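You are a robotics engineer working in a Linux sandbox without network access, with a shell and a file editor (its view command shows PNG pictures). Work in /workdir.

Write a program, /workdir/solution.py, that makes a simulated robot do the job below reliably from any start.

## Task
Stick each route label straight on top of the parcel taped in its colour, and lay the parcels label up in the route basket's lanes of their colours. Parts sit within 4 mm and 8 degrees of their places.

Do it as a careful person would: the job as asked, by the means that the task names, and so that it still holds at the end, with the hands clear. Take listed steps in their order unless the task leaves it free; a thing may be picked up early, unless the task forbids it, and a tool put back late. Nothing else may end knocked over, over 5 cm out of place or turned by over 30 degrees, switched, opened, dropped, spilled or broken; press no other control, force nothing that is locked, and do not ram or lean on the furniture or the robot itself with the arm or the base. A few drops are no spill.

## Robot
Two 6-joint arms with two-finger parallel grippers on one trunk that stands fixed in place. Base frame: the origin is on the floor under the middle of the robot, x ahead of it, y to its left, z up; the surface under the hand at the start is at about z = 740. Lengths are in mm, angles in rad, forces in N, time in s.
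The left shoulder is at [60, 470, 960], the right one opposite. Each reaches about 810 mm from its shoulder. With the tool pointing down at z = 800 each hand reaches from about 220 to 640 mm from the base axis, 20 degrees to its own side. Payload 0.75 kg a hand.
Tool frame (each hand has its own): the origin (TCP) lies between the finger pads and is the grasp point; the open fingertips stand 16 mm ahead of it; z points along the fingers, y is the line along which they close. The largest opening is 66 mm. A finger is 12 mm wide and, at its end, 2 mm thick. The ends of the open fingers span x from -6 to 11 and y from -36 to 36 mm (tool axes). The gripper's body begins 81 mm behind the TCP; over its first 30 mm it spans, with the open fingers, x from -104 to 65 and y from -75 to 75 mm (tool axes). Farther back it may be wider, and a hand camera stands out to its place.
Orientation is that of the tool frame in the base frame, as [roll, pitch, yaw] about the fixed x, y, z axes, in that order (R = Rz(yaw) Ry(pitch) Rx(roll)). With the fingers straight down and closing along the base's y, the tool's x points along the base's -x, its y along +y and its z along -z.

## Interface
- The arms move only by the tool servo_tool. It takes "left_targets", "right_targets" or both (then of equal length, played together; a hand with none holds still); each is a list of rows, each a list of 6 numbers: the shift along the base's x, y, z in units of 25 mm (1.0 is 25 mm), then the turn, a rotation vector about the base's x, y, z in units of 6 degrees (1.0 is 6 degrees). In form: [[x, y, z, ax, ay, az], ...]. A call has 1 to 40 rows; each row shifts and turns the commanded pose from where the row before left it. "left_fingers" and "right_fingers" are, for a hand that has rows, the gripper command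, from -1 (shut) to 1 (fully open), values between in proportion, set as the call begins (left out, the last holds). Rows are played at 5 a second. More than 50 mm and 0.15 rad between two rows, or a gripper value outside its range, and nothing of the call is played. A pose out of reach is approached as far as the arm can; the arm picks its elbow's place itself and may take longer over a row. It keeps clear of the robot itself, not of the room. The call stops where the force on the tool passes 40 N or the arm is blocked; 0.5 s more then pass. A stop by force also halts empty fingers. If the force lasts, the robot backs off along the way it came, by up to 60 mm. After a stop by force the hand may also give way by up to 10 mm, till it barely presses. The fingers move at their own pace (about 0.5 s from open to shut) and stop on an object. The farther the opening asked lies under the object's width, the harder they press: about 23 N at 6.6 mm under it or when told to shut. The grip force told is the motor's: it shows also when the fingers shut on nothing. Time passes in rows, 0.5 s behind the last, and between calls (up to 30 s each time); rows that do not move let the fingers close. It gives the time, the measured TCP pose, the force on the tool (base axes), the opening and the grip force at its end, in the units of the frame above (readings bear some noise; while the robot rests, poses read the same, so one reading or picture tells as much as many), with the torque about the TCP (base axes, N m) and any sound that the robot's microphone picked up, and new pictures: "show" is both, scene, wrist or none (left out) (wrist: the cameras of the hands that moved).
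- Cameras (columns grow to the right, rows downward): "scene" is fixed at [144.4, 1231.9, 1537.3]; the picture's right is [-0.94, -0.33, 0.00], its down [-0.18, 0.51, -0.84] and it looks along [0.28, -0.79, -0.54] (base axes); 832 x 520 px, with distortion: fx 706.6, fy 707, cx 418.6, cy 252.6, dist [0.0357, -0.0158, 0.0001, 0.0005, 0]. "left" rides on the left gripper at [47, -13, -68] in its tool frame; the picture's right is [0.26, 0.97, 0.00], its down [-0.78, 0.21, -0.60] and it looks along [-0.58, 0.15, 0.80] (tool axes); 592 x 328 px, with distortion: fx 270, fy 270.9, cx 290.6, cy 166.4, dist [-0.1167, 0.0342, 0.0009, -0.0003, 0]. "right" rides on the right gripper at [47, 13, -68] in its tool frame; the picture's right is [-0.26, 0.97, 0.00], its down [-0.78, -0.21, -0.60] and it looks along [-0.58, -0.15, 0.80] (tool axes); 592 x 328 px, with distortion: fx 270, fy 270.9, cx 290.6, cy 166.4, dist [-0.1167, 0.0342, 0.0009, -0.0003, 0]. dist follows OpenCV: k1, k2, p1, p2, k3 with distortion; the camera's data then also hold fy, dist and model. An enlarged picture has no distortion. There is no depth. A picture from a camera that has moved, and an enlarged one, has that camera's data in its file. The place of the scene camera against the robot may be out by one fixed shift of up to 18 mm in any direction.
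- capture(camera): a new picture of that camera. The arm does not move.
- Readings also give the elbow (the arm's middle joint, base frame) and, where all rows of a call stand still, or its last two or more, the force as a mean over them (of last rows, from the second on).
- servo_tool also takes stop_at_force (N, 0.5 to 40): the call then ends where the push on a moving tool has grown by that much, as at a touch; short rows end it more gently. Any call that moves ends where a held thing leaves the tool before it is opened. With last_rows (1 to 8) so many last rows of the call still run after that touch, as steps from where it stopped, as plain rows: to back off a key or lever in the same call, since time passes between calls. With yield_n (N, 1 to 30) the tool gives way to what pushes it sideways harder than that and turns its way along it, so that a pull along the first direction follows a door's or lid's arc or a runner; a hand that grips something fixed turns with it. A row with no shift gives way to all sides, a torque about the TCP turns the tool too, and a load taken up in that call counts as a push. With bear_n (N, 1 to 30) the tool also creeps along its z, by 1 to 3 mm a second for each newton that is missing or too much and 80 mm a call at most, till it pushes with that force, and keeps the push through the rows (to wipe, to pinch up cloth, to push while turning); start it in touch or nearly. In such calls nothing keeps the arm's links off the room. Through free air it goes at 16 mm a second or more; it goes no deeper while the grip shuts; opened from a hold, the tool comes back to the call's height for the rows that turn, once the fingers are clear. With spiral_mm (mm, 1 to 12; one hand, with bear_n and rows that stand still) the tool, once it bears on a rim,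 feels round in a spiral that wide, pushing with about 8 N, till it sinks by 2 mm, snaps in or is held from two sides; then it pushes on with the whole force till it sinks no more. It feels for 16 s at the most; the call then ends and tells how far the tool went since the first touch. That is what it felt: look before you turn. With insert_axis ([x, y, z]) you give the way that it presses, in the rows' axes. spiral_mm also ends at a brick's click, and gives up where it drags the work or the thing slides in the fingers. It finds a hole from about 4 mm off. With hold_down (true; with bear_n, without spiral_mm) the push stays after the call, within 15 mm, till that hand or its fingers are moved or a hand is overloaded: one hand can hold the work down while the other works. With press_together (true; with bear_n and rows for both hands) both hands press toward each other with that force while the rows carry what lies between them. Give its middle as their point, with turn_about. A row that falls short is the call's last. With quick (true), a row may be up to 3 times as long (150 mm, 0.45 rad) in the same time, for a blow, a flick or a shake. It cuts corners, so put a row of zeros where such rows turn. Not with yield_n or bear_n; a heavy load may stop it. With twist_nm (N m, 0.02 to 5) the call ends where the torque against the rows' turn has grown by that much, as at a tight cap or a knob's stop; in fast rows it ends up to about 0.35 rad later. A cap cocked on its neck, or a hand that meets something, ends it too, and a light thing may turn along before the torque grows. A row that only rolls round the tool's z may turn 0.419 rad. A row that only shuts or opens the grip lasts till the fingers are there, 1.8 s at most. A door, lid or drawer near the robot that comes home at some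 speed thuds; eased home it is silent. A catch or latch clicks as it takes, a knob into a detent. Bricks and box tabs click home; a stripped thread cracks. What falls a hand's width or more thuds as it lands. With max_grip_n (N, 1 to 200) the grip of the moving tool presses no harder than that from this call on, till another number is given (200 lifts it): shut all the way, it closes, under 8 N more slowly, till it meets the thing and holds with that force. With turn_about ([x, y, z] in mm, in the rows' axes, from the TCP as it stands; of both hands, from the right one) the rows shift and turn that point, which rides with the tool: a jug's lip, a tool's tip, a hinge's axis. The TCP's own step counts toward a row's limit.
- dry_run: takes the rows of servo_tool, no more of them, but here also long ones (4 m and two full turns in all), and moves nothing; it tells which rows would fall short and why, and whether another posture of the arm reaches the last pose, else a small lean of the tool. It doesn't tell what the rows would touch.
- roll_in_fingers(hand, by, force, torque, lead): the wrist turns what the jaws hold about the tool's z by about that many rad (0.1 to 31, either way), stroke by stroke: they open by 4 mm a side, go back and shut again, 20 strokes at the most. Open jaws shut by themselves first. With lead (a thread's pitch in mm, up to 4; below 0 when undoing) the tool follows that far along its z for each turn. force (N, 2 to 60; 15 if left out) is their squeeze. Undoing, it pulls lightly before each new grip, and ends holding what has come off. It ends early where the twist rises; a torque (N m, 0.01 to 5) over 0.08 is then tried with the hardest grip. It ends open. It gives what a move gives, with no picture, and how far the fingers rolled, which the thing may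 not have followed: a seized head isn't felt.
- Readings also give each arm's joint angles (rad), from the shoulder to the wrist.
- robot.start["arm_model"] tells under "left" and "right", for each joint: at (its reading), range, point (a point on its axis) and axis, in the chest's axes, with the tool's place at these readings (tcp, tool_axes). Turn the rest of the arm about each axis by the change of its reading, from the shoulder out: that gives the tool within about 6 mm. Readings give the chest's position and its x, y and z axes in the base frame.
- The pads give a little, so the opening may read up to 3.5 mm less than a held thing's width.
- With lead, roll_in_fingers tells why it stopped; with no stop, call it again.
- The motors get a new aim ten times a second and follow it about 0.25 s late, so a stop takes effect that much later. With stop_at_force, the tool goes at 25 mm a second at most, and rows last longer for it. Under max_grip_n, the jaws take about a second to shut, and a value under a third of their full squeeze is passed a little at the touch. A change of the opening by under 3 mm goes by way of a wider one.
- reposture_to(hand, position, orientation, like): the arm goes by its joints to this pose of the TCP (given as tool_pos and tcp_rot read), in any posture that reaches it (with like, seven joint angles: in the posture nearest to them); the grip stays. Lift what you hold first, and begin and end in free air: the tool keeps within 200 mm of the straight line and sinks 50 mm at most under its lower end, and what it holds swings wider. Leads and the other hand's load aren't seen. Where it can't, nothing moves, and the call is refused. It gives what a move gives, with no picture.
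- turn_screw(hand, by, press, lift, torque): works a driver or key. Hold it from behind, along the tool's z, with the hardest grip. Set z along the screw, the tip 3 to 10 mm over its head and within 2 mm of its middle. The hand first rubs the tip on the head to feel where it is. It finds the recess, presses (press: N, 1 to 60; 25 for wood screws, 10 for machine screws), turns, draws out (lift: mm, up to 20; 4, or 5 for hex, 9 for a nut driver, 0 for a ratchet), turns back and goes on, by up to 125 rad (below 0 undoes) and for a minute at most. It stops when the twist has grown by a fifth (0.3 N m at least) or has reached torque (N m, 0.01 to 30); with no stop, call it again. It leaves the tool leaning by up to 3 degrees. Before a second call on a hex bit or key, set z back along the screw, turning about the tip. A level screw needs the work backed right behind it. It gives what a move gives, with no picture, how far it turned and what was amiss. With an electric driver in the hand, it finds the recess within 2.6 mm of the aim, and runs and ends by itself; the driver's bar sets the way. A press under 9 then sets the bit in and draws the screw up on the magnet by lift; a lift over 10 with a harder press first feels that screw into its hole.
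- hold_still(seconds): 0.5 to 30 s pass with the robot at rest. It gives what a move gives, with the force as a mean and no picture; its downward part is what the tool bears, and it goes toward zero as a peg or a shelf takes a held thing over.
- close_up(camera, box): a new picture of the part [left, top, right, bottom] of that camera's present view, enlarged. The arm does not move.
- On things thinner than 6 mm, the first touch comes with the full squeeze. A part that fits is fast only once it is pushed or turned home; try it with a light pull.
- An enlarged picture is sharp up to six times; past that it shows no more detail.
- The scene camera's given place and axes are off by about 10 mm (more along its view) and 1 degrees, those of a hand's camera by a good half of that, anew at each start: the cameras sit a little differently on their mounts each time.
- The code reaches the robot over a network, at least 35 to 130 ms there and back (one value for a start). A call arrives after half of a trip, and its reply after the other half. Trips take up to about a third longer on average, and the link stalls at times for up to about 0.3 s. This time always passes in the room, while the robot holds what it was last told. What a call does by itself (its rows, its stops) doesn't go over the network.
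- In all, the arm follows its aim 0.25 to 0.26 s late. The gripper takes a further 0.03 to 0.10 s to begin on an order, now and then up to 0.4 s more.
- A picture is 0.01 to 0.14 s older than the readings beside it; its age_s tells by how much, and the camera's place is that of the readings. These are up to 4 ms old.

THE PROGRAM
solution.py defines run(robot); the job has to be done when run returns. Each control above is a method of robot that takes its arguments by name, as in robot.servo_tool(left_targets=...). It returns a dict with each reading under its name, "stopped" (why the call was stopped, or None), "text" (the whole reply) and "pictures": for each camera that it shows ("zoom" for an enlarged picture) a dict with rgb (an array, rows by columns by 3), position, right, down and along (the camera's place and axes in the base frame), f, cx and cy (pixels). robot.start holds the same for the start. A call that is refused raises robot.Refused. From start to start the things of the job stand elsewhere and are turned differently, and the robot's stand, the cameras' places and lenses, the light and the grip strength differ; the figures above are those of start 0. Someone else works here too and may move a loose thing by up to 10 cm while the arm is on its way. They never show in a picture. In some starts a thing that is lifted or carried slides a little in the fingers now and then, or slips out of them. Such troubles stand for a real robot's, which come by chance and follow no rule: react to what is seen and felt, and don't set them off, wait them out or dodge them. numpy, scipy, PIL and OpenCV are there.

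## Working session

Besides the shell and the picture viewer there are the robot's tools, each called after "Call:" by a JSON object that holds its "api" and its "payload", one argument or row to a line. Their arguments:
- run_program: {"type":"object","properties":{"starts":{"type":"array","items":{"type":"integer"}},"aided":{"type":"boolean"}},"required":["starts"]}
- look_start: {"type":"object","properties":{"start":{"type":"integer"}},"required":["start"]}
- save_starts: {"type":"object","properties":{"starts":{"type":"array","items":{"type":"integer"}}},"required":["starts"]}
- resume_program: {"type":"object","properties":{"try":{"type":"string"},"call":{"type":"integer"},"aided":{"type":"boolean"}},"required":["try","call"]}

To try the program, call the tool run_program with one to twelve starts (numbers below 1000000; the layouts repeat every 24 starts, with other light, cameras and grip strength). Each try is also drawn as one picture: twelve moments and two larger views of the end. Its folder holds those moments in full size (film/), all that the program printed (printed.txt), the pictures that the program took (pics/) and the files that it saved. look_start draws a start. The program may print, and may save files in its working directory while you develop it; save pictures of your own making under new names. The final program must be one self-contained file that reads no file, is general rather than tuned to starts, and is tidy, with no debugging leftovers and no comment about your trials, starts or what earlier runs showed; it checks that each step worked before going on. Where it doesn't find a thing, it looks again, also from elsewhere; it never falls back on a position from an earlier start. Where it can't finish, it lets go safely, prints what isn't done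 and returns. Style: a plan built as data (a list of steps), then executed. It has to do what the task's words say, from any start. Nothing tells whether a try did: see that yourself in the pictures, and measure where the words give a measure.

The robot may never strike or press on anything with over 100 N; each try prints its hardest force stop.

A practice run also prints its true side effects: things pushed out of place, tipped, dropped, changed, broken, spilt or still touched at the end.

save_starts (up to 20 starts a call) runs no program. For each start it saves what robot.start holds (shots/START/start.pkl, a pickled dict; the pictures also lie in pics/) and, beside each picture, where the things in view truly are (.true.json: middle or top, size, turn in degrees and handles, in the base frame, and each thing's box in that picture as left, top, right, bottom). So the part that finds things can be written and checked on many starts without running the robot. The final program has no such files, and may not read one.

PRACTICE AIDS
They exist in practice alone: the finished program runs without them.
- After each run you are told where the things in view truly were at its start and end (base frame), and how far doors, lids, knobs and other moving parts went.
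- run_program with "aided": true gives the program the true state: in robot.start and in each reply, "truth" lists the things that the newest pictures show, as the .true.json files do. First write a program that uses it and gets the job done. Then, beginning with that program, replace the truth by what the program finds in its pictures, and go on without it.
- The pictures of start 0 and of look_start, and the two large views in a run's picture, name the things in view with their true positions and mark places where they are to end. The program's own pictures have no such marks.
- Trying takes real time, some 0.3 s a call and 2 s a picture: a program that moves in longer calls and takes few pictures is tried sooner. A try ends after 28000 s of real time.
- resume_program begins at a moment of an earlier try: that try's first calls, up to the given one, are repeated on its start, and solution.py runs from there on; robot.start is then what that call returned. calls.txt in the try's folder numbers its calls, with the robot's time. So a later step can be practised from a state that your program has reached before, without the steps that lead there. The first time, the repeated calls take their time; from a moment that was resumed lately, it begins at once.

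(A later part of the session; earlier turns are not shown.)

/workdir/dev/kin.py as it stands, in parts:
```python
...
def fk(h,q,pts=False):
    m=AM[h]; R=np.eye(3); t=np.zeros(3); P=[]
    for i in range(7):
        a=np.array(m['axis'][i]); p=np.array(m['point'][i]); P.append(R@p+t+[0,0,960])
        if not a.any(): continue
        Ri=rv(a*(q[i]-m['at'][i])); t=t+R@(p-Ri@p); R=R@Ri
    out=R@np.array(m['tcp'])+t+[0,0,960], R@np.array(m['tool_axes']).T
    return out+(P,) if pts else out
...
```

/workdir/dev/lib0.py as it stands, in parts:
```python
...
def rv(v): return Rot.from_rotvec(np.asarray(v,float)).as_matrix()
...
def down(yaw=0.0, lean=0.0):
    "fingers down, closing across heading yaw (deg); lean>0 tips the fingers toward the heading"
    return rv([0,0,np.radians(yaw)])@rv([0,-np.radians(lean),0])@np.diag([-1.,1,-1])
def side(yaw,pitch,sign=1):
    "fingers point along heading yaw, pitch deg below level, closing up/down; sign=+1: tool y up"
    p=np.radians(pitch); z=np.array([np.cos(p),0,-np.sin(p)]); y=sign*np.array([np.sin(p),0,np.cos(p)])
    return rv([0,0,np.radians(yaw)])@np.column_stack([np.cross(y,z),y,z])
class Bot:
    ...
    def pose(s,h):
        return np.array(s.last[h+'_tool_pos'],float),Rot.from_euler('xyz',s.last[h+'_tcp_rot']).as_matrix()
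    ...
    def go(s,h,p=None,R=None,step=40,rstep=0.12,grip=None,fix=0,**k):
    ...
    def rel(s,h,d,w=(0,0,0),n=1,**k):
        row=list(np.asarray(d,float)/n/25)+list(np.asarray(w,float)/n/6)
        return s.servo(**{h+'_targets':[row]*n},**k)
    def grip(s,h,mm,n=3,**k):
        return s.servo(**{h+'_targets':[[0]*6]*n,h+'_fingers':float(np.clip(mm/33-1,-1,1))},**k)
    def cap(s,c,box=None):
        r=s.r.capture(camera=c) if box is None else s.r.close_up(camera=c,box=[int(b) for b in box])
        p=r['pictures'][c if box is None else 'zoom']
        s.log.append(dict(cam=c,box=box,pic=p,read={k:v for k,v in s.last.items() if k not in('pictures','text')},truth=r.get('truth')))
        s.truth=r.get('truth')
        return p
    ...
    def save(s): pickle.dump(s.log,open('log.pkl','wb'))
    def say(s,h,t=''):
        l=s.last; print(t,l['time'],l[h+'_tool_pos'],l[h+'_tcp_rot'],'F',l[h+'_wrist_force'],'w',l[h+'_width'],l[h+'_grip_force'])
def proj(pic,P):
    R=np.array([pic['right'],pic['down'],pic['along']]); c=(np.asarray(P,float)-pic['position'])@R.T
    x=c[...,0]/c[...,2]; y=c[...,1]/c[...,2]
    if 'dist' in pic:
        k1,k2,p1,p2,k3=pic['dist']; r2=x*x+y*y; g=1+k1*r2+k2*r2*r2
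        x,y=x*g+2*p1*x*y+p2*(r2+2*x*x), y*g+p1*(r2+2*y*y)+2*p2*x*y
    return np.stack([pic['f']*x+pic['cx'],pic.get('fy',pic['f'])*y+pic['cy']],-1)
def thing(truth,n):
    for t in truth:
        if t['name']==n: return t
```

```bash
cd /workdir/dev; cat >> lib0.py <<'EOF'
def ik(h,p,R):
    "both wrist branches: list of (q, margin)"
    s=1 if h=='right' else -1
    w=np.asarray(p,float)-200*R[:,2]-[60,-470*s,960]
    a=np.arctan2(w[1],w[0]); r=np.hypot(w[0],w[1]); d=np.hypot(r,w[2]); L1=np.hypot(59.5,300); off=np.arctan2(59.5,300)
    c=(d*d-L1*L1-300**2)/(2*L1*300)
    if abs(c)>=1: return []
    e=np.arccos(c); q4=e+off; q2=np.arctan2(r,w[2])-np.arctan2(300*np.sin(e),L1+300*np.cos(e))-off
    M=(rv([0,0,a])@rv([0,q2+q4,0])).T@R
    out=[]
    for k in (1,-1):
        q6=k*np.arccos(np.clip(M[2,2],-1,1)); q5=np.arctan2(k*M[1,2],k*M[0,2]); q7=np.arctan2(k*M[2,1],-k*M[2,0])
        q=np.array([s*a,q2,0,q4,s*q5,q6,s*q7])
        m=min(1.2217-q2,q4-off,3.107-q4,3.054-abs(q5),2.199-q6,q6+1.833,3.054-abs(q7))
        out.append((q,m))
    return out
EOF
cat > t1.py <<'EOF'
from lib0 import *
import kin,json
from lib0 import ik
np.set_printoptions(precision=2,suppress=True,linewidth=200)
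for p,y in [((430,-95,815),3),((530,20,815),-12),((390,-80,815),21),((550,-260,815),8),((500,-346,815),0),((500,52,815),-17),((330,0,790),0),((400,0,790),30),((400,50,790),45),((400,100,790),50)]:
    for pit in (20,30,45):
        s=ik('right',np.array(p),side(y,pit))
        print(p,y,pit,[(q,round(m,2),round(np.linalg.norm(kin.fk('right',q)[0]-p),1)) for q,m in s])
EOF
python3 t1.py | sed 's/np.float64//g; s/array//g'
```

```text
(430, -95, 815) 3 20 [(([ 1.11,  0.76,  0.  ,  1.83, -1.82,  1.01, -2.15]), (0.47), (0.3)), (([ 1.11,  0.76,  0.  ,  1.83,  1.32, -1.01,  0.99]), (0.47), (0.3))]
(430, -95, 815) 3 30 [(([ 1.08,  0.68,  0.  ,  1.81, -1.65,  0.84, -2.33]), (0.54), (0.3)), (([ 1.08,  0.68,  0.  ,  1.81,  1.49, -0.84,  0.81]), (0.54), (0.3))]
(430, -95, 815) 3 45 [(([ 1.01,  0.62,  0.  ,  1.75, -1.23,  0.66, -2.78]), (0.28), (0.3)), (([ 1.01,  0.62,  0.  ,  1.75,  1.92, -0.66,  0.36]), (0.6), (0.3))]
(530, 20, 815) -12 20 []
(530, 20, 815) -12 30 []
(530, 20, 815) -12 45 []
(390, -80, 815) 21 20 [(([ 1.12,  0.68,  0.  ,  2.04, -2.21,  0.94, -1.93]), (0.55), (0.3)), (([ 1.12,  0.68,  0.  ,  2.04,  0.93, -0.94,  1.21]), (0.55), (0.3))]
(390, -80, 815) 21 30 [(([ 1.1 ,  0.6 ,  0.  ,  2.02, -2.06,  0.71, -2.11]), (0.62), (0.3)), (([ 1.1 ,  0.6 ,  0.  ,  2.02,  1.08, -0.71,  1.03]), (0.62), (0.3))]
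(390, -80, 815) 21 45 [(([ 1.04,  0.53,  0.  ,  1.93, -1.52,  0.46, -2.68]), (0.38), (0.3)), (([ 1.04,  0.53,  0.  ,  1.93,  1.62, -0.46,  0.46]), (0.69), (0.3))]
(550, -260, 815) 8 20 [(([ 0.54,  0.67,  0.  ,  2.05, -2.62,  0.85, -1.79]), (0.43), (0.3)), (([ 0.54,  0.67,  0.  ,  2.05,  0.52, -0.85,  1.36]), (0.55), (0.3))]
(550, -260, 815) 8 30 [(([ 0.53,  0.6 ,  0.  ,  2.02, -2.5 ,  0.58, -1.92]), (0.55), (0.3)), (([ 0.53,  0.6 ,  0.  ,  2.02,  0.64, -0.58,  1.22]), (0.62), (0.3))]
(550, -260, 815) 8 45 [(([ 0.5 ,  0.54,  0.  ,  1.9 , -1.78,  0.26, -2.66]), (0.39), (0.3)), (([ 0.5 ,  0.54,  0.  ,  1.9 ,  1.36, -0.26,  0.48]), (0.68), (0.3))]
(500, -346, 815) 0 20 [(([ 0.46,  0.59,  0.  ,  2.33, -2.64,  1.03, -1.68]), (0.42), (0.3)), (([ 0.46,  0.59,  0.  ,  2.33,  0.51, -1.03,  1.46]), (0.63), (0.3))]
(500, -346, 815) 0 30 [(([ 0.44,  0.49,  0.  ,  2.31, -2.57,  0.74, -1.78]), (0.48), (0.3)), (([ 0.44,  0.49,  0.  ,  2.31,  0.57, -0.74,  1.36]), (0.74), (0.3))]
(500, -346, 815) 0 45 [(([ 0.39,  0.39,  0.  ,  2.21, -2.21,  0.34, -2.19]), (0.83), (0.3)), (([ 0.39,  0.39,  0.  ,  2.21,  0.94, -0.34,  0.95]), (0.83), (0.3))]
(500, 52, 815) -17 20 []
(500, 52, 815) -17 30 []
(500, 52, 815) -17 45 []
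(330, 0, 790) 0 20 [(([ 1.4 ,  0.96,  0.  ,  1.47, -1.46,  1.2 , -2.34]), (0.26), (0.3)), (([ 1.4 ,  0.96,  0.  ,  1.47,  1.68, -1.2 ,  0.8 ]), (0.26), (0.3))]
(330, 0, 790) 0 30 [(([ 1.37,  0.88,  0.  ,  1.48, -1.31,  1.07, -2.47]), (0.34), (0.3)), (([ 1.37,  0.88,  0.  ,  1.48,  1.83, -1.07,  0.67]), (0.34), (0.3))]
(330, 0, 790) 0 45 [(([ 1.3 ,  0.81,  0.  ,  1.46, -1.02,  0.93, -2.74]), (0.31), (0.2)), (([ 1.3 ,  0.81,  0.  ,  1.46,  2.12, -0.93,  0.4 ]), (0.42), (0.3))]
(400, 0, 790) 30 20 [(([ 1.13,  0.84,  0.  ,  1.77, -2.31,  0.81, -1.98]), (0.38), (0.3)), (([ 1.13,  0.84,  0.  ,  1.77,  0.83, -0.81,  1.16]), (0.38), (0.3))]
(400, 0, 790) 30 30 [(([ 1.11,  0.77,  0.  ,  1.74, -2.12,  0.6 , -2.19]), (0.45), (0.3)), (([ 1.11,  0.77,  0.  ,  1.74,  1.02, -0.6 ,  0.95]), (0.45), (0.3))]
(400, 0, 790) 30 45 [(([ 1.07,  0.73,  0.  ,  1.64, -1.39,  0.38, -2.93]), (0.12), (0.2)), (([ 1.07,  0.73,  0.  ,  1.64,  1.75, -0.38,  0.21]), (0.5), (0.3))]
(400, 50, 790) 45 20 [(([ 1.08,  0.88,  0.  ,  1.66, -2.68,  0.66, -1.84]), (0.34), (0.3)), (([ 1.08,  0.88,  0.  ,  1.66,  0.46, -0.66,  1.3 ]), (0.34), (0.3))]
(400, 50, 790) 45 30 [(([ 1.07,  0.82,  0.  ,  1.62, -2.49,  0.41, -2.04]), (0.4), (0.3)), (([ 1.07,  0.82,  0.  ,  1.62,  0.66, -0.41,  1.1 ]), (0.4), (0.2))]
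(400, 50, 790) 45 45 [(([ 1.05,  0.8 ,  0.  ,  1.48, -1.11,  0.21,  2.87]), (0.19), (0.2)), (([ 1.05,  0.8 ,  0.  ,  1.48,  2.03, -0.21, -0.28]), (0.42), (0.3))]
(400, 100, 790) 50 20 [(([ 1.1 ,  0.96,  0.  ,  1.45, -2.72,  0.53, -1.87]), (0.26), (0.2)), (([ 1.1 ,  0.96,  0.  ,  1.45,  0.43, -0.53,  1.28]), (0.26), (0.2))]
(400, 100, 790) 50 30 [(([ 1.09,  0.92,  0.  ,  1.41, -2.42,  0.29, -2.16]), (0.3), (0.2)), (([ 1.09,  0.92,  0.  ,  1.41,  0.72, -0.29,  0.98]), (0.3), (0.2))]
(400, 100, 790) 50 45 [(([ 1.08,  0.91,  0.  ,  1.24, -0.6 ,  0.26,  2.3 ]), (0.31), (0.2)), (([ 1.08,  0.91,  0.  ,  1.24,  2.55, -0.26, -0.85]), (0.31), (0.3))]
```

```bash
cd /workdir/dev; cat >> lib0.py <<'EOF'
def repost(b,h,p,R,branch):
    q=[q for q,m in ik(h,p,R) if q[5]*branch>0][0]
    r=b.r.reposture_to(hand=h,position=list(map(float,p)),orientation=list(Rot.from_matrix(R).as_euler('xyz')),like=list(q))
    b.last=r; print('repost',r['stopped'],r[h+'_joint angles'],np.round(q,2)); return r
EOF
cat > e1.py <<'EOF'
def run(robot):
    b=Bot(robot); T=robot.start['truth']
    B=thing(T,'route basket'); c=np.array(B['centre'])
    b.go('left',[c[0]-40,c[1],1000],down(8,-15))
    b.cap('left')
    for box in ([0,0,296,164],[296,0,592,164]): b.cap('left',box)
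    b.go('left',[c[0]-30,c[1],900],down(8,0)); b.cap('left')
    b.go('left',[c[0]+60,c[1]-100,900],down(8,0)); b.cap('left')
    L=thing(T,'orange route label'); yaw=L['yaw']+90; u=np.array([np.cos(np.radians(yaw)),np.sin(np.radians(yaw)),0])
    edge=np.array(L['centre'])+[0,0,.5]-39*u
    R=side(yaw,38)
    repost(b,'right',edge-60*u+[0,0,150],R,-1); b.say('right'); b.cap('right'); b.cap('scene')
    b.go('right',edge-45*u+[0,0,40],R,fix=1,grip=0); b.say('right'); b.cap('right'); b.cap('scene')
    b.go('left',[450,120,930],down(-90,20)); b.say('left')
    b.go('left',[450,30,870],down(-90,30)); b.say('left'); b.cap('left'); b.cap('scene')
    b.save()
EOF
cat lib0.py e1.py > ../solution.py
cat > m.py <<'EOF'
"montage: m.py out cols scale files..."
import sys
from PIL import Image,ImageDraw
out,cols,w=sys.argv[1],int(sys.argv[2]),int(sys.argv[3]); fs=sys.argv[4:]
ims=[Image.open(f).convert('RGB') for f in fs]
ims=[m.resize((w,int(m.height*w/m.width)),Image.LANCZOS) for m in ims]
h=max(m.height for m in ims); rows=(len(ims)+cols-1)//cols
W=Image.new('RGB',(cols*w,rows*h))
for i,(m,f) in enumerate(zip(ims,fs)):
    ImageDraw.Draw(m).text((3,3),f.split('/')[-1],fill=(255,255,0)); W.paste(m,((i%cols)*w,(i//cols)*h))
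W.save('/workdir/tmp/'+out+'.png')
EOF
```

```text
(no output)
```

Call:
{"api": "run_program", "payload": {
  "starts": [3],
  "aided": true
}}

```text
start 3: the program ran to its end; ended at 16 s after 19 calls; force stops 0; side effects: none; picture: runs/005_start3/film.png
truly, at the start (base frame, mm): route basket middle [527.0, 320.0, 787.0], turned -82.0 degrees; red-taped parcel middle [344.0, 17.0, 765.0], turned -123.0 degrees; red route label middle [469.0, -34.0, 815.0], turned -87.0 degrees; yellow-taped parcel middle [336.0, 549.0, 761.0], turned 6.0 degrees; yellow route label middle [477.0, -217.0, 815.0], turned -87.0 degrees; green-taped parcel middle [367.0, -155.0, 768.0], turned -17.0 degrees; green route label middle [466.0, 27.0, 815.0], turned -87.0 degrees; purple-taped parcel middle [361.0, 333.0, 763.0], turned -168.0 degrees; purple route label middle [474.0, -156.0, 815.0], turned -87.0 degrees; orange-taped parcel middle [353.0, 196.0, 766.0], turned -150.0 degrees; orange route label middle [472.0, -95.0, 815.0], turned -87.0 degrees; label dispenser middle [507.0, -94.0, 777.0], turned -87.0 degrees
truly, at the end (base frame, mm): route basket middle [527.0, 320.0, 787.0], turned -82.0 degrees; red-taped parcel middle [344.0, 17.0, 765.0], turned -123.0 degrees; red route label middle [469.0, -34.0, 815.0], turned -87.0 degrees; yellow-taped parcel middle [336.0, 549.0, 761.0], turned 6.0 degrees; yellow route label middle [477.0, -217.0, 815.0], turned -87.0 degrees; green-taped parcel middle [367.0, -155.0, 768.0], turned -17.0 degrees; green route label middle [466.0, 27.0, 815.0], turned -87.0 degrees; purple-taped parcel middle [361.0, 333.0, 763.0], turned -168.0 degrees; purple route label middle [474.0, -156.0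, 815.0], turned -87.0 degrees; orange-taped parcel middle [353.0, 196.0, 766.0], turned -150.0 degrees; orange route label middle [472.0, -95.0, 815.0], turned -87.0 degrees; label dispenser middle [507.0, -94.0, 777.0], turned -87.0 degrees; leaflet middle [771.0, 263.0, 873.0], turned -94.0 degrees
repost None [1.157, 0.279, 0.0, 1.836, 2.044, -0.913, 0.194] [ 1.16  0.25  0.    1.83  2.05 -0.92  0.19]
 8.2 [375.1, -102.3, 951.7] [2.246, 0.023, 1.619] F [3.2, 7.5, -2.3] w 66.0 0.0
 10.5 [387.1, -102.5, 852.5] [2.237, 0.004, 1.62] F [-0.8, -2.7, 2.9] w 32.9 0.0
 14.2 [452.9, 120.7, 922.4] [-3.095, 0.345, 1.599] F [8.6, -6.8, -1.1] w 66.0 0.0
 15.4 [446.6, 32.8, 876.5] [3.126, 0.524, 1.555] F [-7.6, 6.2, 0.8] w 66.0 0.0
```

```bash
cd /workdir/runs/005_start3; ls . pics | grep -v json; python3 /workdir/dev/m.py a 3 640 $(ls pics/0*.png | tail -n +4)
```

```text
.:
calls.txt
film
film.png
log.pkl
pics
printed.txt
solution.py

pics:
000_left.png
000_right.png
000_scene.png
002_left.png
003_zoom.png
004_zoom.png
006_left.png
008_left.png
011_right.png
012_scene.png
015_right.png
016_scene.png
019_left.png
020_scene.png
```

View /workdir/tmp/a.png

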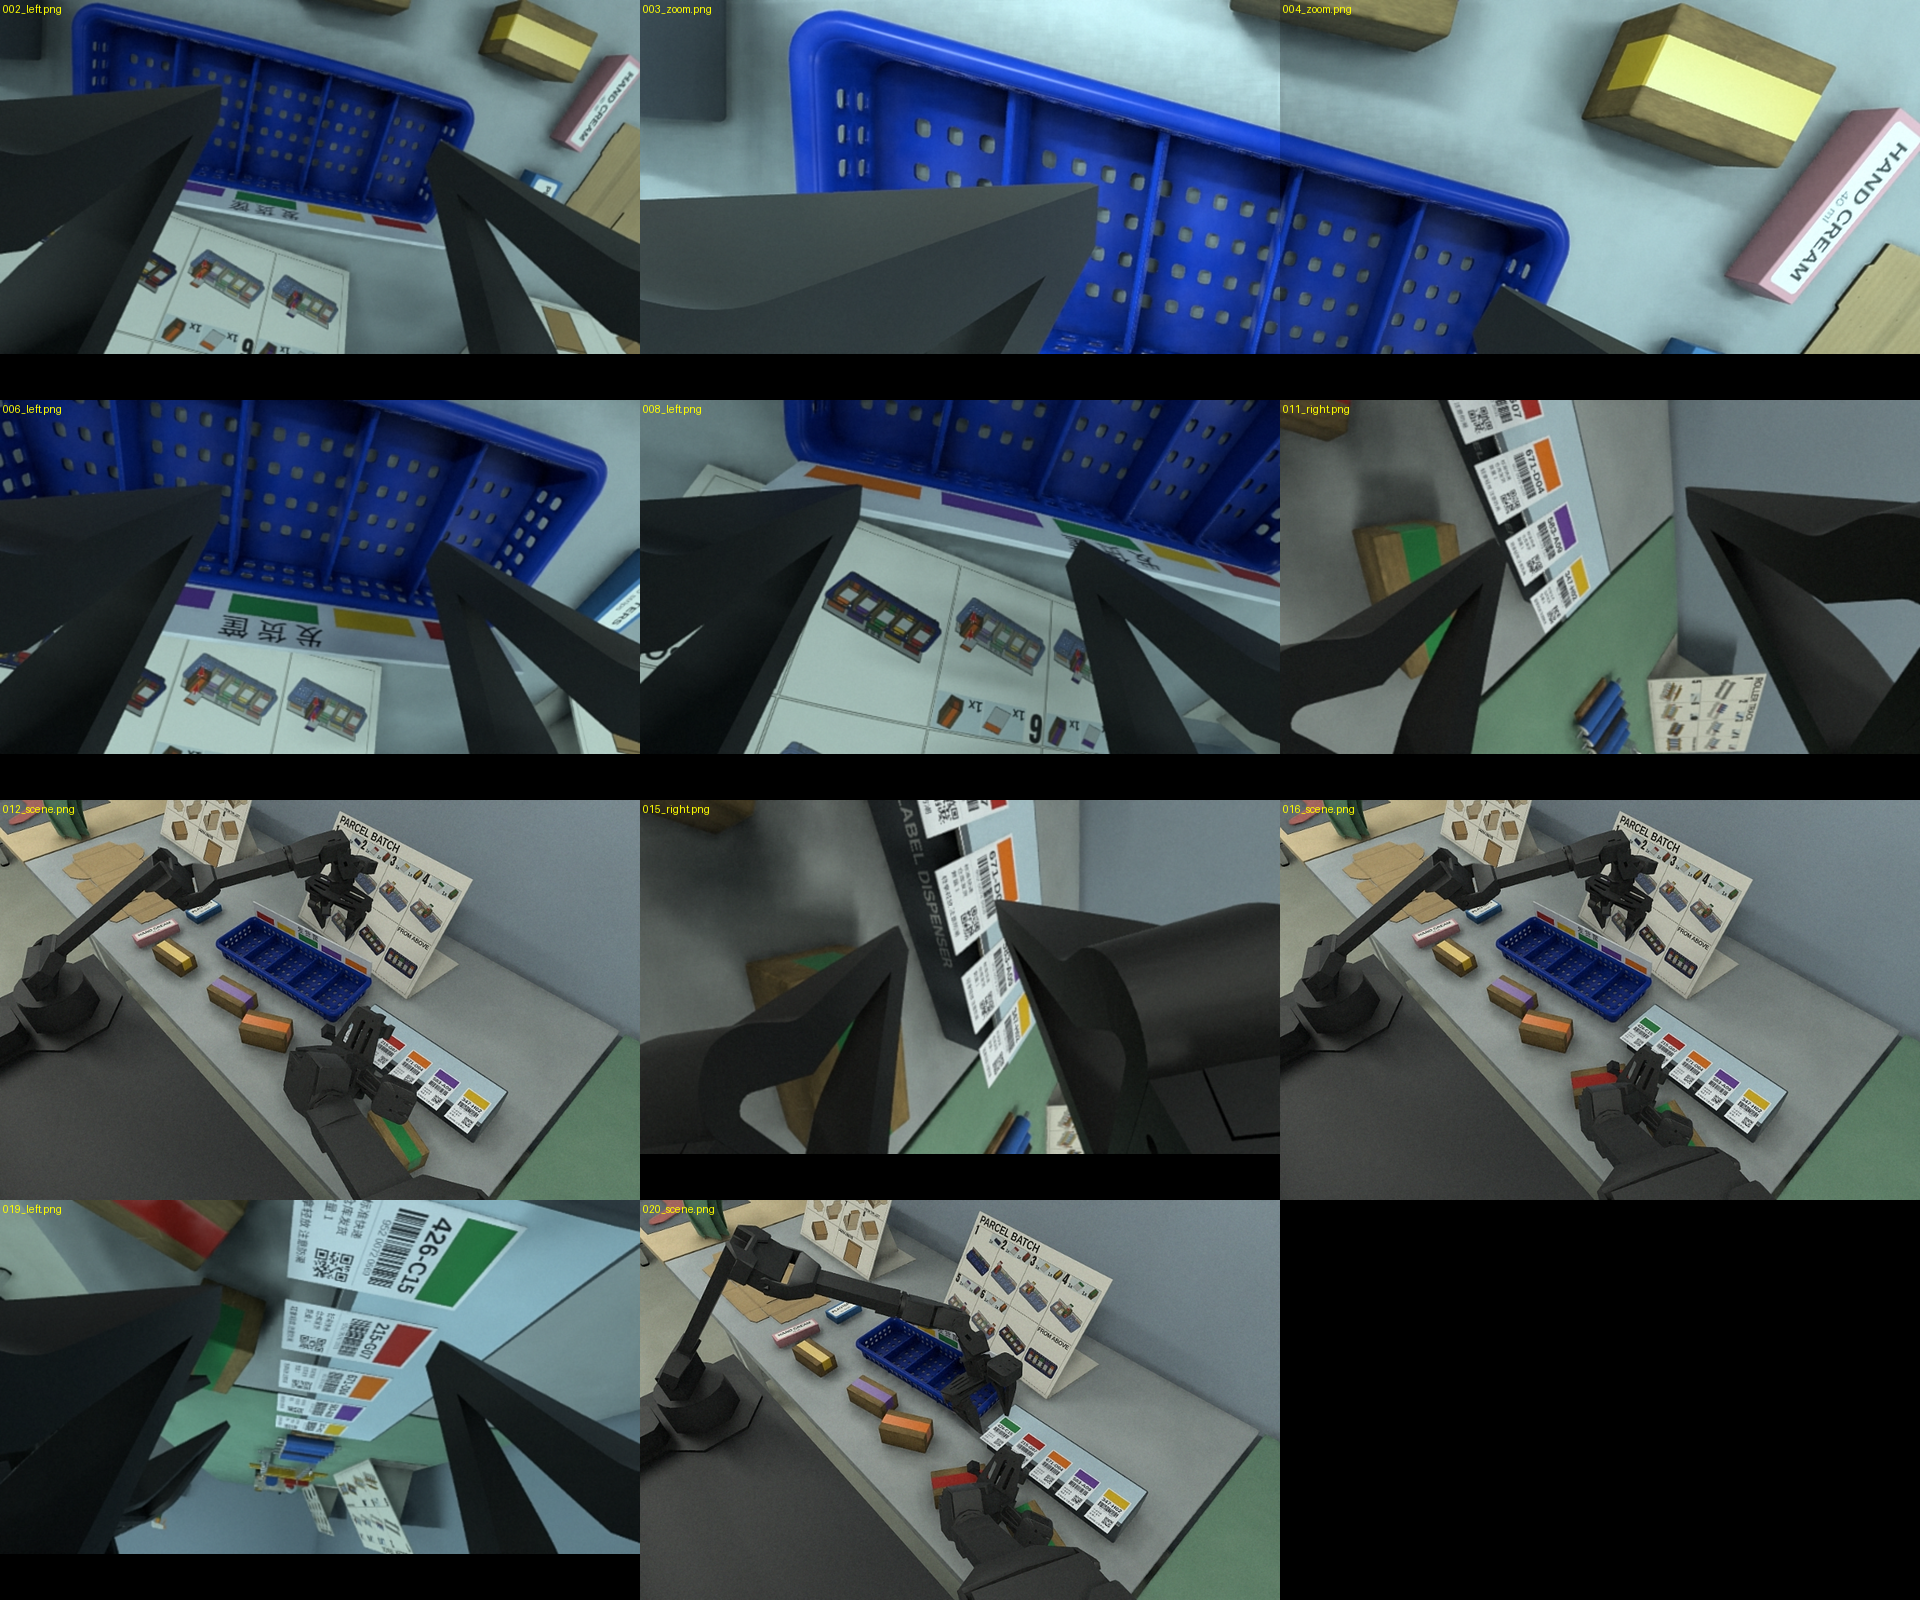

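```bash
cd /workdir/dev; cat > t2.py <<'EOF'
from lib0 import *
import sys
log=pickle.load(open('../runs/005_start3/log.pkl','rb'))
T=log[0]['truth']; T=log[6]['truth']
def box(t):
    a=np.radians(t['yaw']); R=rv([0,0,a]); s=np.array(t['size'])/2
    return [np.array(t['centre'])+R@(s*[i,j,1]) for i,j in((1,1),(1,-1),(-1,-1),(-1,1))]
out=[]
for i in (0,5,7,9):
    p=log[i]['pic']; im=cv2.resize(p['rgb'],None,fx=1.5,fy=1.5,interpolation=cv2.INTER_CUBIC)
    for t in log[i]['truth']:
        if t['name']=='leaflet': continue
        P=np.array(box(t))
        if ((P-p['position'])@p['along']).min()<20: continue
        u=proj(p,P)*1.5
        cv2.polylines(im,[np.int32(u)],True,(255,0,255),1)
    h=log[i]['cam']; r=log[i]['read']; R=Rot.from_euler('xyz',r[h+'_tcp_rot']).as_matrix(); w=r[h+'_width']/2
    for s in (1,-1):
        for x in (-6,0,6):
            u=proj(p,np.array(r[h+'_tool_pos'])+R@[x,s*w,16])*1.5; cv2.circle(im,tuple(np.int32(u)),2,(0,255,0),-1)
    out.append(im)
cv2.imwrite('../tmp/a.png',np.vstack([np.hstack(out[:2]),np.hstack(out[2:])])[...,::-1])
EOF
python3 t2.py
```

```text
(no output)
```

View /workdir/tmp/a.png

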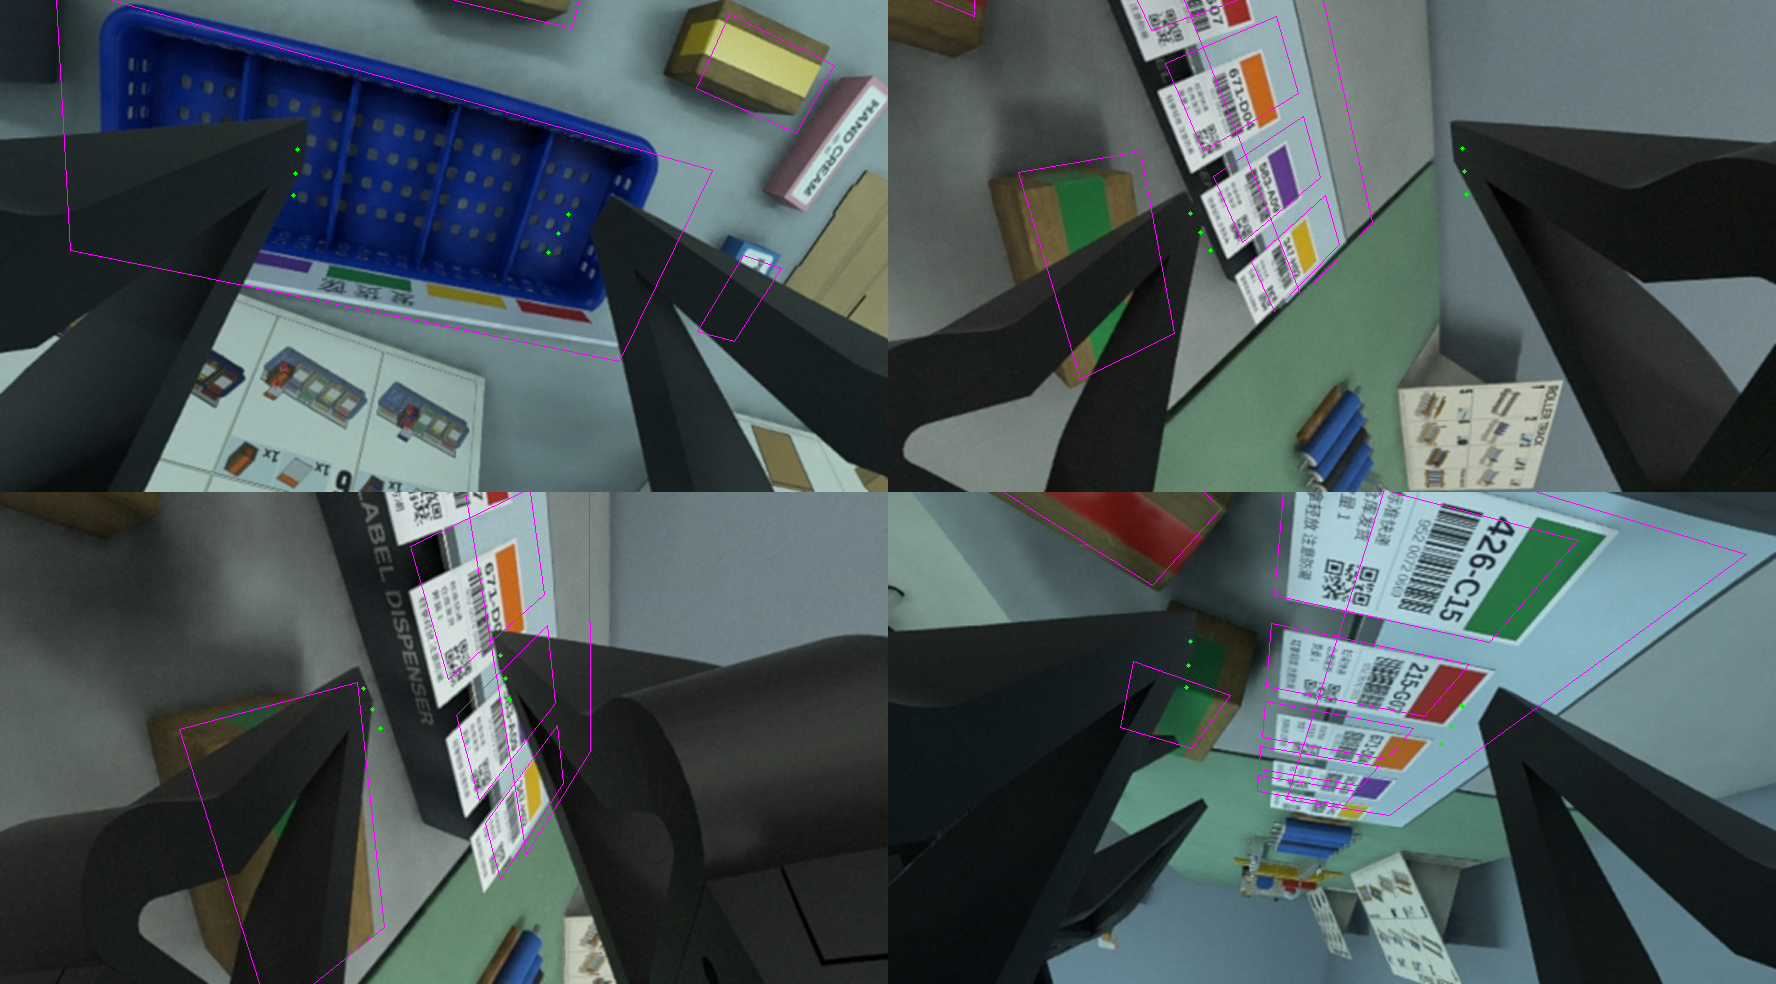

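```bash
cd /workdir/dev; cat > t3.py <<'EOF'
from lib0 import *
from scipy.optimize import least_squares
np.set_printoptions(precision=1,suppress=True,linewidth=200)
log=pickle.load(open('../runs/005_start3/log.pkl','rb'))
def corner(T,c,i,j):
    t=thing(T,c+' route label'); R=rv([0,0,np.radians(t['yaw']+90)])
    return np.array(t['centre'])+[0,0,.5]+R@[39*i,23*j,0]
e=log[7]; T=e['truth']; p=e['pic']
pts=[('orange',-1,1,410,589),('orange',-1,-1,440,707),('orange',1,1,515,539),('purple',-1,1,446,739),('purple',-1,-1,467,843),('yellow',-1,1,470,860),('yellow',-1,-1,484,891),('red',-1,-1,401,545)]
P=np.array([corner(T,*x[:3]) for x in pts]); U=(np.array([x[3:] for x in pts])-[0,492]+.5)/1.5-.5
def mv(p,x):
    q=dict(p); R=rv(x[3:]); q['position']=p['position']+x[:3]
    for k in('right','down','along'): q[k]=R@p[k]
    return q
s=least_squares(lambda x:(proj(mv(p,x),P)-U).ravel(),np.zeros(6)); print(s.x[:3],np.degrees(s.x[3:]),s.fun)
q=mv(p,s.x)
r=e['read']; R=Rot.from_euler('xyz',r['right_tcp_rot']).as_matrix(); tip=np.array(r['right_tool_pos'])+16*R[:,2]
Rc=np.array([p['right'],p['down'],p['along']]); Rq=np.array([q['right'],q['down'],q['along']])
print('tip read',tip,'tip true~',q['position']+Rq.T@Rc@(tip-p['position']), 'edge',corner(T,'orange',-1,0))
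EOF
python3 t3.py; cat ../runs/005_start3/calls.txt
```

```text
[-9.6  6.4 -0.9] [-0.1 -4.1  4.3] [  0.8   1.2   0.2   3.8  -0.1  -0.7   0.2   5.2  -0.9 -10.1   0.4  -6.8  -0.2   9.3  -0.7  -1.9]
tip read [ 399.7 -101.9  842.6] tip true~ [397.4 -90.8 846.5] edge [433.1 -97.  815.5]
1 2.0 s servo_tool
2 2.0 s capture
3 2.1 s close_up
4 2.2 s close_up
5 3.3 s servo_tool
6 3.4 s capture
7 4.8 s servo_tool
8 4.8 s capture
9 8.2 s reposture_to
10 8.3 s capture
11 8.4 s capture
12 9.8 s servo_tool
13 10.5 s servo_tool
14 10.6 s capture
15 10.7 s capture
16 14.2 s servo_tool
17 15.4 s servo_tool
18 15.5 s capture
19 15.5 s capture
```

```bash
cd /workdir/dev; cat > e2.py <<'EOF'
def run(robot):
    b=Bot(robot)
    def look(t):
        b.say('right',t); b.cap('left',[180,90,440,234]); b.cap('right',[150,20,450,186])
        L=thing(b.truth,'orange route label'); print('   ',L)
    p,R=b.pose('right')
    b.go('right',p+[20,-5,-31],R,step=10,fix=1); look('low')
    b.go('right',p+[51,-5,-31],R,step=10,fix=1); look('in')
    b.grip('right',0,n=5); look('shut')
    b.rel('right',[-3,0,10],n=4); look('up1')
    b.rel('right',[0,0,15],n=4); look('up2')
    b.rel('right',[0,0,20],n=4); look('up3')
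    b.rel('right',[0,0,30],n=4); look('up4')
    b.cap('scene'); b.cap('left'); b.cap('right')
    b.save()
EOF
cat lib0.py e2.py > ../solution.py
```

```text
(no output)
```

Call:
{"api": "resume_program", "payload": {
  "try": "005_start3",
  "call": 17,
  "aided": true
}}

```text
start 3: the program ran to its end; ended at 28 s after 26 calls; force stops 0; side effects: orange label is still touched; picture: runs/006_start3/film.png
truly, at the start (base frame, mm): route basket middle [527.0, 320.0, 787.0], turned -82.0 degrees; red-taped parcel middle [344.0, 17.0, 765.0], turned -123.0 degrees; red route label middle [469.0, -34.0, 815.0], turned -87.0 degrees; yellow-taped parcel middle [336.0, 549.0, 761.0], turned 6.0 degrees; yellow route label middle [477.0, -217.0, 815.0], turned -87.0 degrees; green-taped parcel middle [367.0, -155.0, 768.0], turned -17.0 degrees; green route label middle [466.0, 27.0, 815.0], turned -87.0 degrees; purple-taped parcel middle [361.0, 333.0, 763.0], turned -168.0 degrees; purple route label middle [474.0, -156.0, 815.0], turned -87.0 degrees; orange-taped parcel middle [353.0, 196.0, 766.0], turned -150.0 degrees; orange route label middle [472.0, -95.0, 815.0], turned -87.0 degrees; label dispenser middle [507.0, -94.0, 777.0], turned -87.0 degrees
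truly, at the end (base frame, mm): route basket middle [527.0, 320.0, 787.0], turned -82.0 degrees; red-taped parcel middle [344.0, 17.0, 765.0], turned -123.0 degrees; red route label middle [469.0, -34.0, 815.0], turned -88.0 degrees; yellow-taped parcel middle [336.0, 549.0, 761.0], turned 6.0 degrees; yellow route label middle [477.0, -217.0, 815.0], turned -88.0 degrees; green-taped parcel middle [367.0, -155.0, 768.0], turned -17.0 degrees; green route label middle [467.0, 27.0, 815.0], turned -88.0 degrees; purple-taped parcel middle [361.0, 333.0, 763.0], turned -168.0 degrees; purple route label middle [475.0, -156.0, 815.0], turned -88.0 degrees; orange-taped parcel middle [353.0, 196.0, 766.0], turned -150.0 degrees; orange route label middle [467.0, -100.0, 863.0], turned -86.0 degrees; label dispenser middle [507.0, -93.0, 777.0], turned -88.0 degrees; leaflet middle [771.0, 263.0, 873.0], turned -94.0 degrees
low 17.5 [408.5, -107.2, 820.4] [2.236, 0.004, 1.618] F [-3.1, -6.1, 2.4] w 32.9 0.1
    {'name': 'orange route label', 'centre': [472.0, -95.0, 815.0], 'size': [46.0, 78.0, 0.0], 'yaw': -87.0, 'tilt': 0, 'foot_top_z': [815.0, 816.0]}
in 19.8 [438.8, -106.1, 821.6] [2.236, 0.007, 1.627] F [-4.7, -5.2, 1.6] w 32.9 0.0
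    {'name': 'orange route label', 'centre': [472.0, -95.0, 815.0], 'size': [46.0, 78.0, 0.0], 'yaw': -87.0, 'tilt': 0, 'foot_top_z': [815.0, 816.0]}
shut 21.7 [439.2, -105.8, 828.0] [2.227, 0.001, 1.616] F [-11.2, -9.0, 10.8] w 0.2 32.8
    {'name': 'orange route label', 'centre': [474.0, -95.0, 823.0], 'size': [46.0, 78.0, 0.0], 'yaw': -88.0, 'tilt': 0, 'foot_top_z': [815.0, 831.0]}
up1 23.2 [439.0, -105.8, 828.3] [2.234, 0.007, 1.622] F [0.3, 1.9, 0.4] w 0.2 33.1
    {'name': 'orange route label', 'centre': [474.0, -95.0, 823.0], 'size': [46.0, 78.0, 0.0], 'yaw': -87.0, 'tilt': 1, 'foot_top_z': [815.0, 831.0]}
up2 24.7 [437.2, -106.6, 836.6] [2.249, 0.021, 1.629] F [1.6, 2.2, -4.3] w 0.2 32.8
    {'name': 'orange route label', 'centre': [473.0, -95.0, 828.0], 'size': [46.0, 78.0, 0.0], 'yaw': -85.0, 'tilt': 15, 'foot_top_z': [815.0, 841.0]}
up3 26.2 [437.4, -107.4, 855.8] [2.249, 0.021, 1.629] F [1.0, 2.2, -5.0] w 0.2 32.9
    {'name': 'orange route label', 'centre': [470.0, -97.0, 838.0], 'size': [46.0, 78.0, 0.0], 'yaw': -85.0, 'tilt': 33, 'foot_top_z': [815.0, 861.0]}
up4 27.7 [437.1, -108.4, 883.7] [2.253, 0.026, 1.629] F [-0.5, 0.1, -4.1] w 0.2 33.4
    {'name': 'orange route label', 'centre': [467.0, -100.0, 863.0], 'size': [46.0, 78.0, 0.0], 'yaw': -86.0, 'tilt': 41, 'foot_top_z': [836.0, 889.0]}
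```

```bash
cd /workdir/runs/006_start3; python3 /workdir/dev/m.py a 4 480 $(ls pics/0*zoom.png | tail -n 14) $(ls pics/0*scene.png | tail -1) $(ls pics/0*right.png | tail -1)
```

```text
(no output)
```

View /workdir/tmp/a.png

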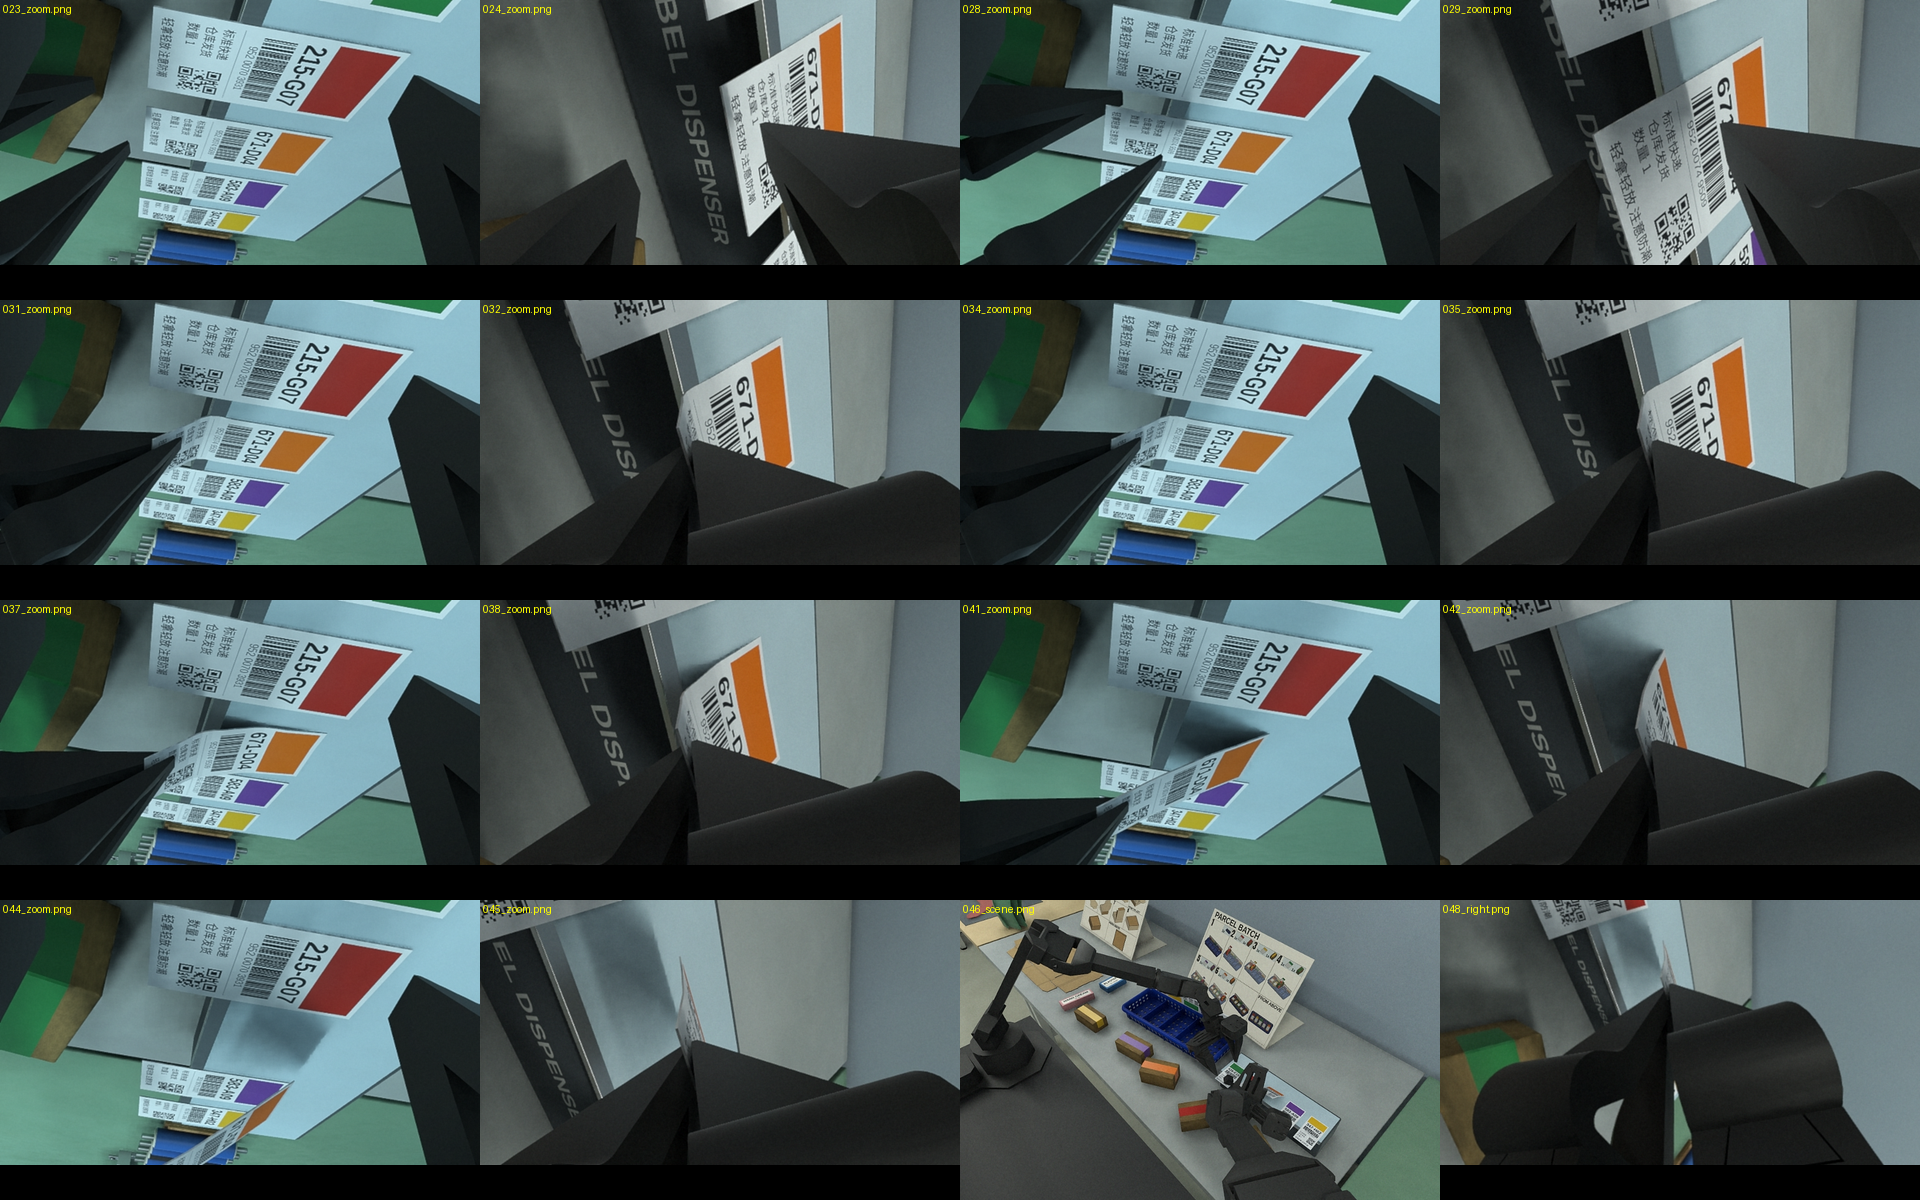

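```bash
cd /workdir/dev; tail -3 ../runs/006_start3/calls.txt; cat > e3.py <<'EOF'
def run(robot):
    b=Bot(robot)
    def lab():
        b.cap('left'); return thing(b.truth,'orange route label')
    def look(t):
        b.say('right',t); b.cap('left',BOX); b.cap('right',[150,20,450,186])
        L=thing(b.truth,'orange route label'); G=thing(b.truth,'green-taped parcel')
        if L and G: d=np.array(L['centre'])-G['centre']; print('   ',round(d@u,1),round(d@v,1),L['yaw'],L['tilt'],L['foot_top_z'],L['size'],G['centre'],G['yaw'])
    a=np.radians(73); u=np.array([np.cos(a),np.sin(a),0]); v=np.array([-u[1],u[0],0]); G=np.array([367,-155,796.])
    b.go('left',[450,80,960],down(-90,30))
    R=side(73,30)
    b.go('right',G-28*u+[0,0,100],R,fix=1); b.say('right')
    b.go('left',[420,-20,900],down(-115,10)); b.say('left')
    for i in range(2):
        L=lab(); print(L)
        want=G+u*(39-39*np.cos(np.radians(L['tilt'])))
        d=want-L['centre']; d[2]=796+(25 if i==0 else 4)-L['foot_top_z'][0]
        p,_=b.pose('right'); b.go('right',p+d,R,step=10,fix=1)
    pic=b.cap('left'); c=proj(pic,G); BOX=[c[0]-100,c[1]-55,c[0]+100,c[1]+55]
    look('hover')
    p,_=b.pose('right'); h0=34.
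    for h in (28,18,10,4):
        back=np.sqrt(61**2-min(h,30.5)**2)-np.sqrt(61**2-30.5**2)
        b.go('right',p-back*u*.85+[0,0,h-h0],R,step=3,fix=1); look('h%d'%h)
    b.save()
EOF
cat lib0.py e3.py > ../solution.py
```

```text
41 27.9 s capture
42 28.0 s capture
43 28.1 s capture
```

Call:
{"api": "resume_program", "payload": {
  "try": "006_start3",
  "call": 40,
  "aided": true
}}

```text
start 3: the program ran to its end; ended at 47 s after 29 calls; force stops 0; side effects: orange label is still touched; picture: runs/007_start3/film.png
truly, at the start (base frame, mm): route basket middle [527.0, 320.0, 787.0], turned -82.0 degrees; red-taped parcel middle [344.0, 17.0, 765.0], turned -123.0 degrees; red route label middle [469.0, -34.0, 815.0], turned -87.0 degrees; yellow-taped parcel middle [336.0, 549.0, 761.0], turned 6.0 degrees; yellow route label middle [477.0, -217.0, 815.0], turned -87.0 degrees; green-taped parcel middle [367.0, -155.0, 768.0], turned -17.0 degrees; green route label middle [466.0, 27.0, 815.0], turned -87.0 degrees; purple-taped parcel middle [361.0, 333.0, 763.0], turned -168.0 degrees; purple route label middle [474.0, -156.0, 815.0], turned -87.0 degrees; orange-taped parcel middle [353.0, 196.0, 766.0], turned -150.0 degrees; orange route label middle [472.0, -95.0, 815.0], turned -87.0 degrees; label dispenser middle [507.0, -94.0, 777.0], turned -87.0 degrees
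truly, at the end (base frame, mm): route basket middle [527.0, 320.0, 787.0], turned -82.0 degrees; red-taped parcel middle [344.0, 17.0, 765.0], turned -123.0 degrees; red route label middle [469.0, -34.0, 815.0], turned -88.0 degrees; yellow route label middle [477.0, -217.0, 815.0], turned -88.0 degrees; green-taped parcel middle [371.0, -154.0, 768.0], turned -18.0 degrees; green route label middle [467.0, 27.0, 815.0], turned -88.0 degrees; purple-taped parcel middle [361.0, 333.0, 763.0], turned -168.0 degrees; purple route label middle [475.0, -156.0, 815.0], turned -88.0 degrees; orange-taped parcel middle [353.0, 196.0, 766.0], turned -150.0 degrees; orange route label middle [368.0, -149.0, 806.0], turned -15.0 degrees; label dispenser middle [507.0, -93.0, 777.0], turned -88.0 degrees; track roller middle [525.0, -535.0, 762.0], turned 90.0 degrees; track roller middle [525.0, -578.0, 762.0], turned 90.0 degrees; leaflet middle [771.0, 263.0, 873.0], turned -94.0 degrees
 32.6 [359.7, -181.2, 900.8] [2.082, 0.005, 2.856] F [-0.2, 0.7, 2.9] w 0.2 32.8
 34.4 [420.3, -16.8, 908.7] [3.142, 0.192, 1.14] F [-2.1, 2.8, 1.7] w 66.0 0.1
{'name': 'orange route label', 'centre': [362.0, -142.0, 870.0], 'size': [46.0, 78.0, 0.0], 'yaw': -14.0, 'tilt': 36, 'foot_top_z': [847.0, 893.0]}
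{'name': 'orange route label', 'centre': [367.0, -149.0, 842.0], 'size': [46.0, 78.0, 0.0], 'yaw': -15.0, 'tilt': 37, 'foot_top_z': [819.0, 865.0]}
hover 38.6 [368.2, -186.5, 852.3] [2.089, -0.007, 2.843] F [-2.8, -0.9, 3.0] w 0.2 32.8
    8.9 1.7 -15.0 36 [801.0, 846.0] [46.0, 78.0, 0.0] [367.0, -155.0, 768.0] -17.0
h28 40.9 [366.8, -186.6, 845.8] [2.092, 0.003, 2.855] F [-1.2, 0.7, 1.5] w 0.2 33.2
    9.6 2.9 -14.0 34 [796.0, 840.0] [46.0, 78.0, 0.0] [367.0, -155.0, 768.0] -17.0
h18 43.2 [367.1, -191.0, 835.8] [2.096, 0.0, 2.839] F [0.4, 1.1, 2.2] w 0.2 32.7
    7.9 1.4 -15.0 25 [796.0, 830.0] [46.0, 78.0, 0.0] [367.0, -155.0, 768.0] -17.0
h10 45.2 [365.8, -193.4, 827.7] [2.094, -0.003, 2.843] F [-2.1, 0.5, 3.0] w 0.2 33.1
    6.7 2.0 -15.0 18 [796.0, 822.0] [46.0, 78.0, 0.0] [367.0, -155.0, 768.0] -17.0
h4 47.1 [366.3, -194.6, 821.4] [2.096, 0.002, 2.843] F [-2.6, -1.0, 3.6] w 0.2 33.3
    3.9 4.3 -15.0 10 [796.0, 816.0] [46.0, 78.0, 0.0] [371.0, -154.0, 768.0] -18.0
```

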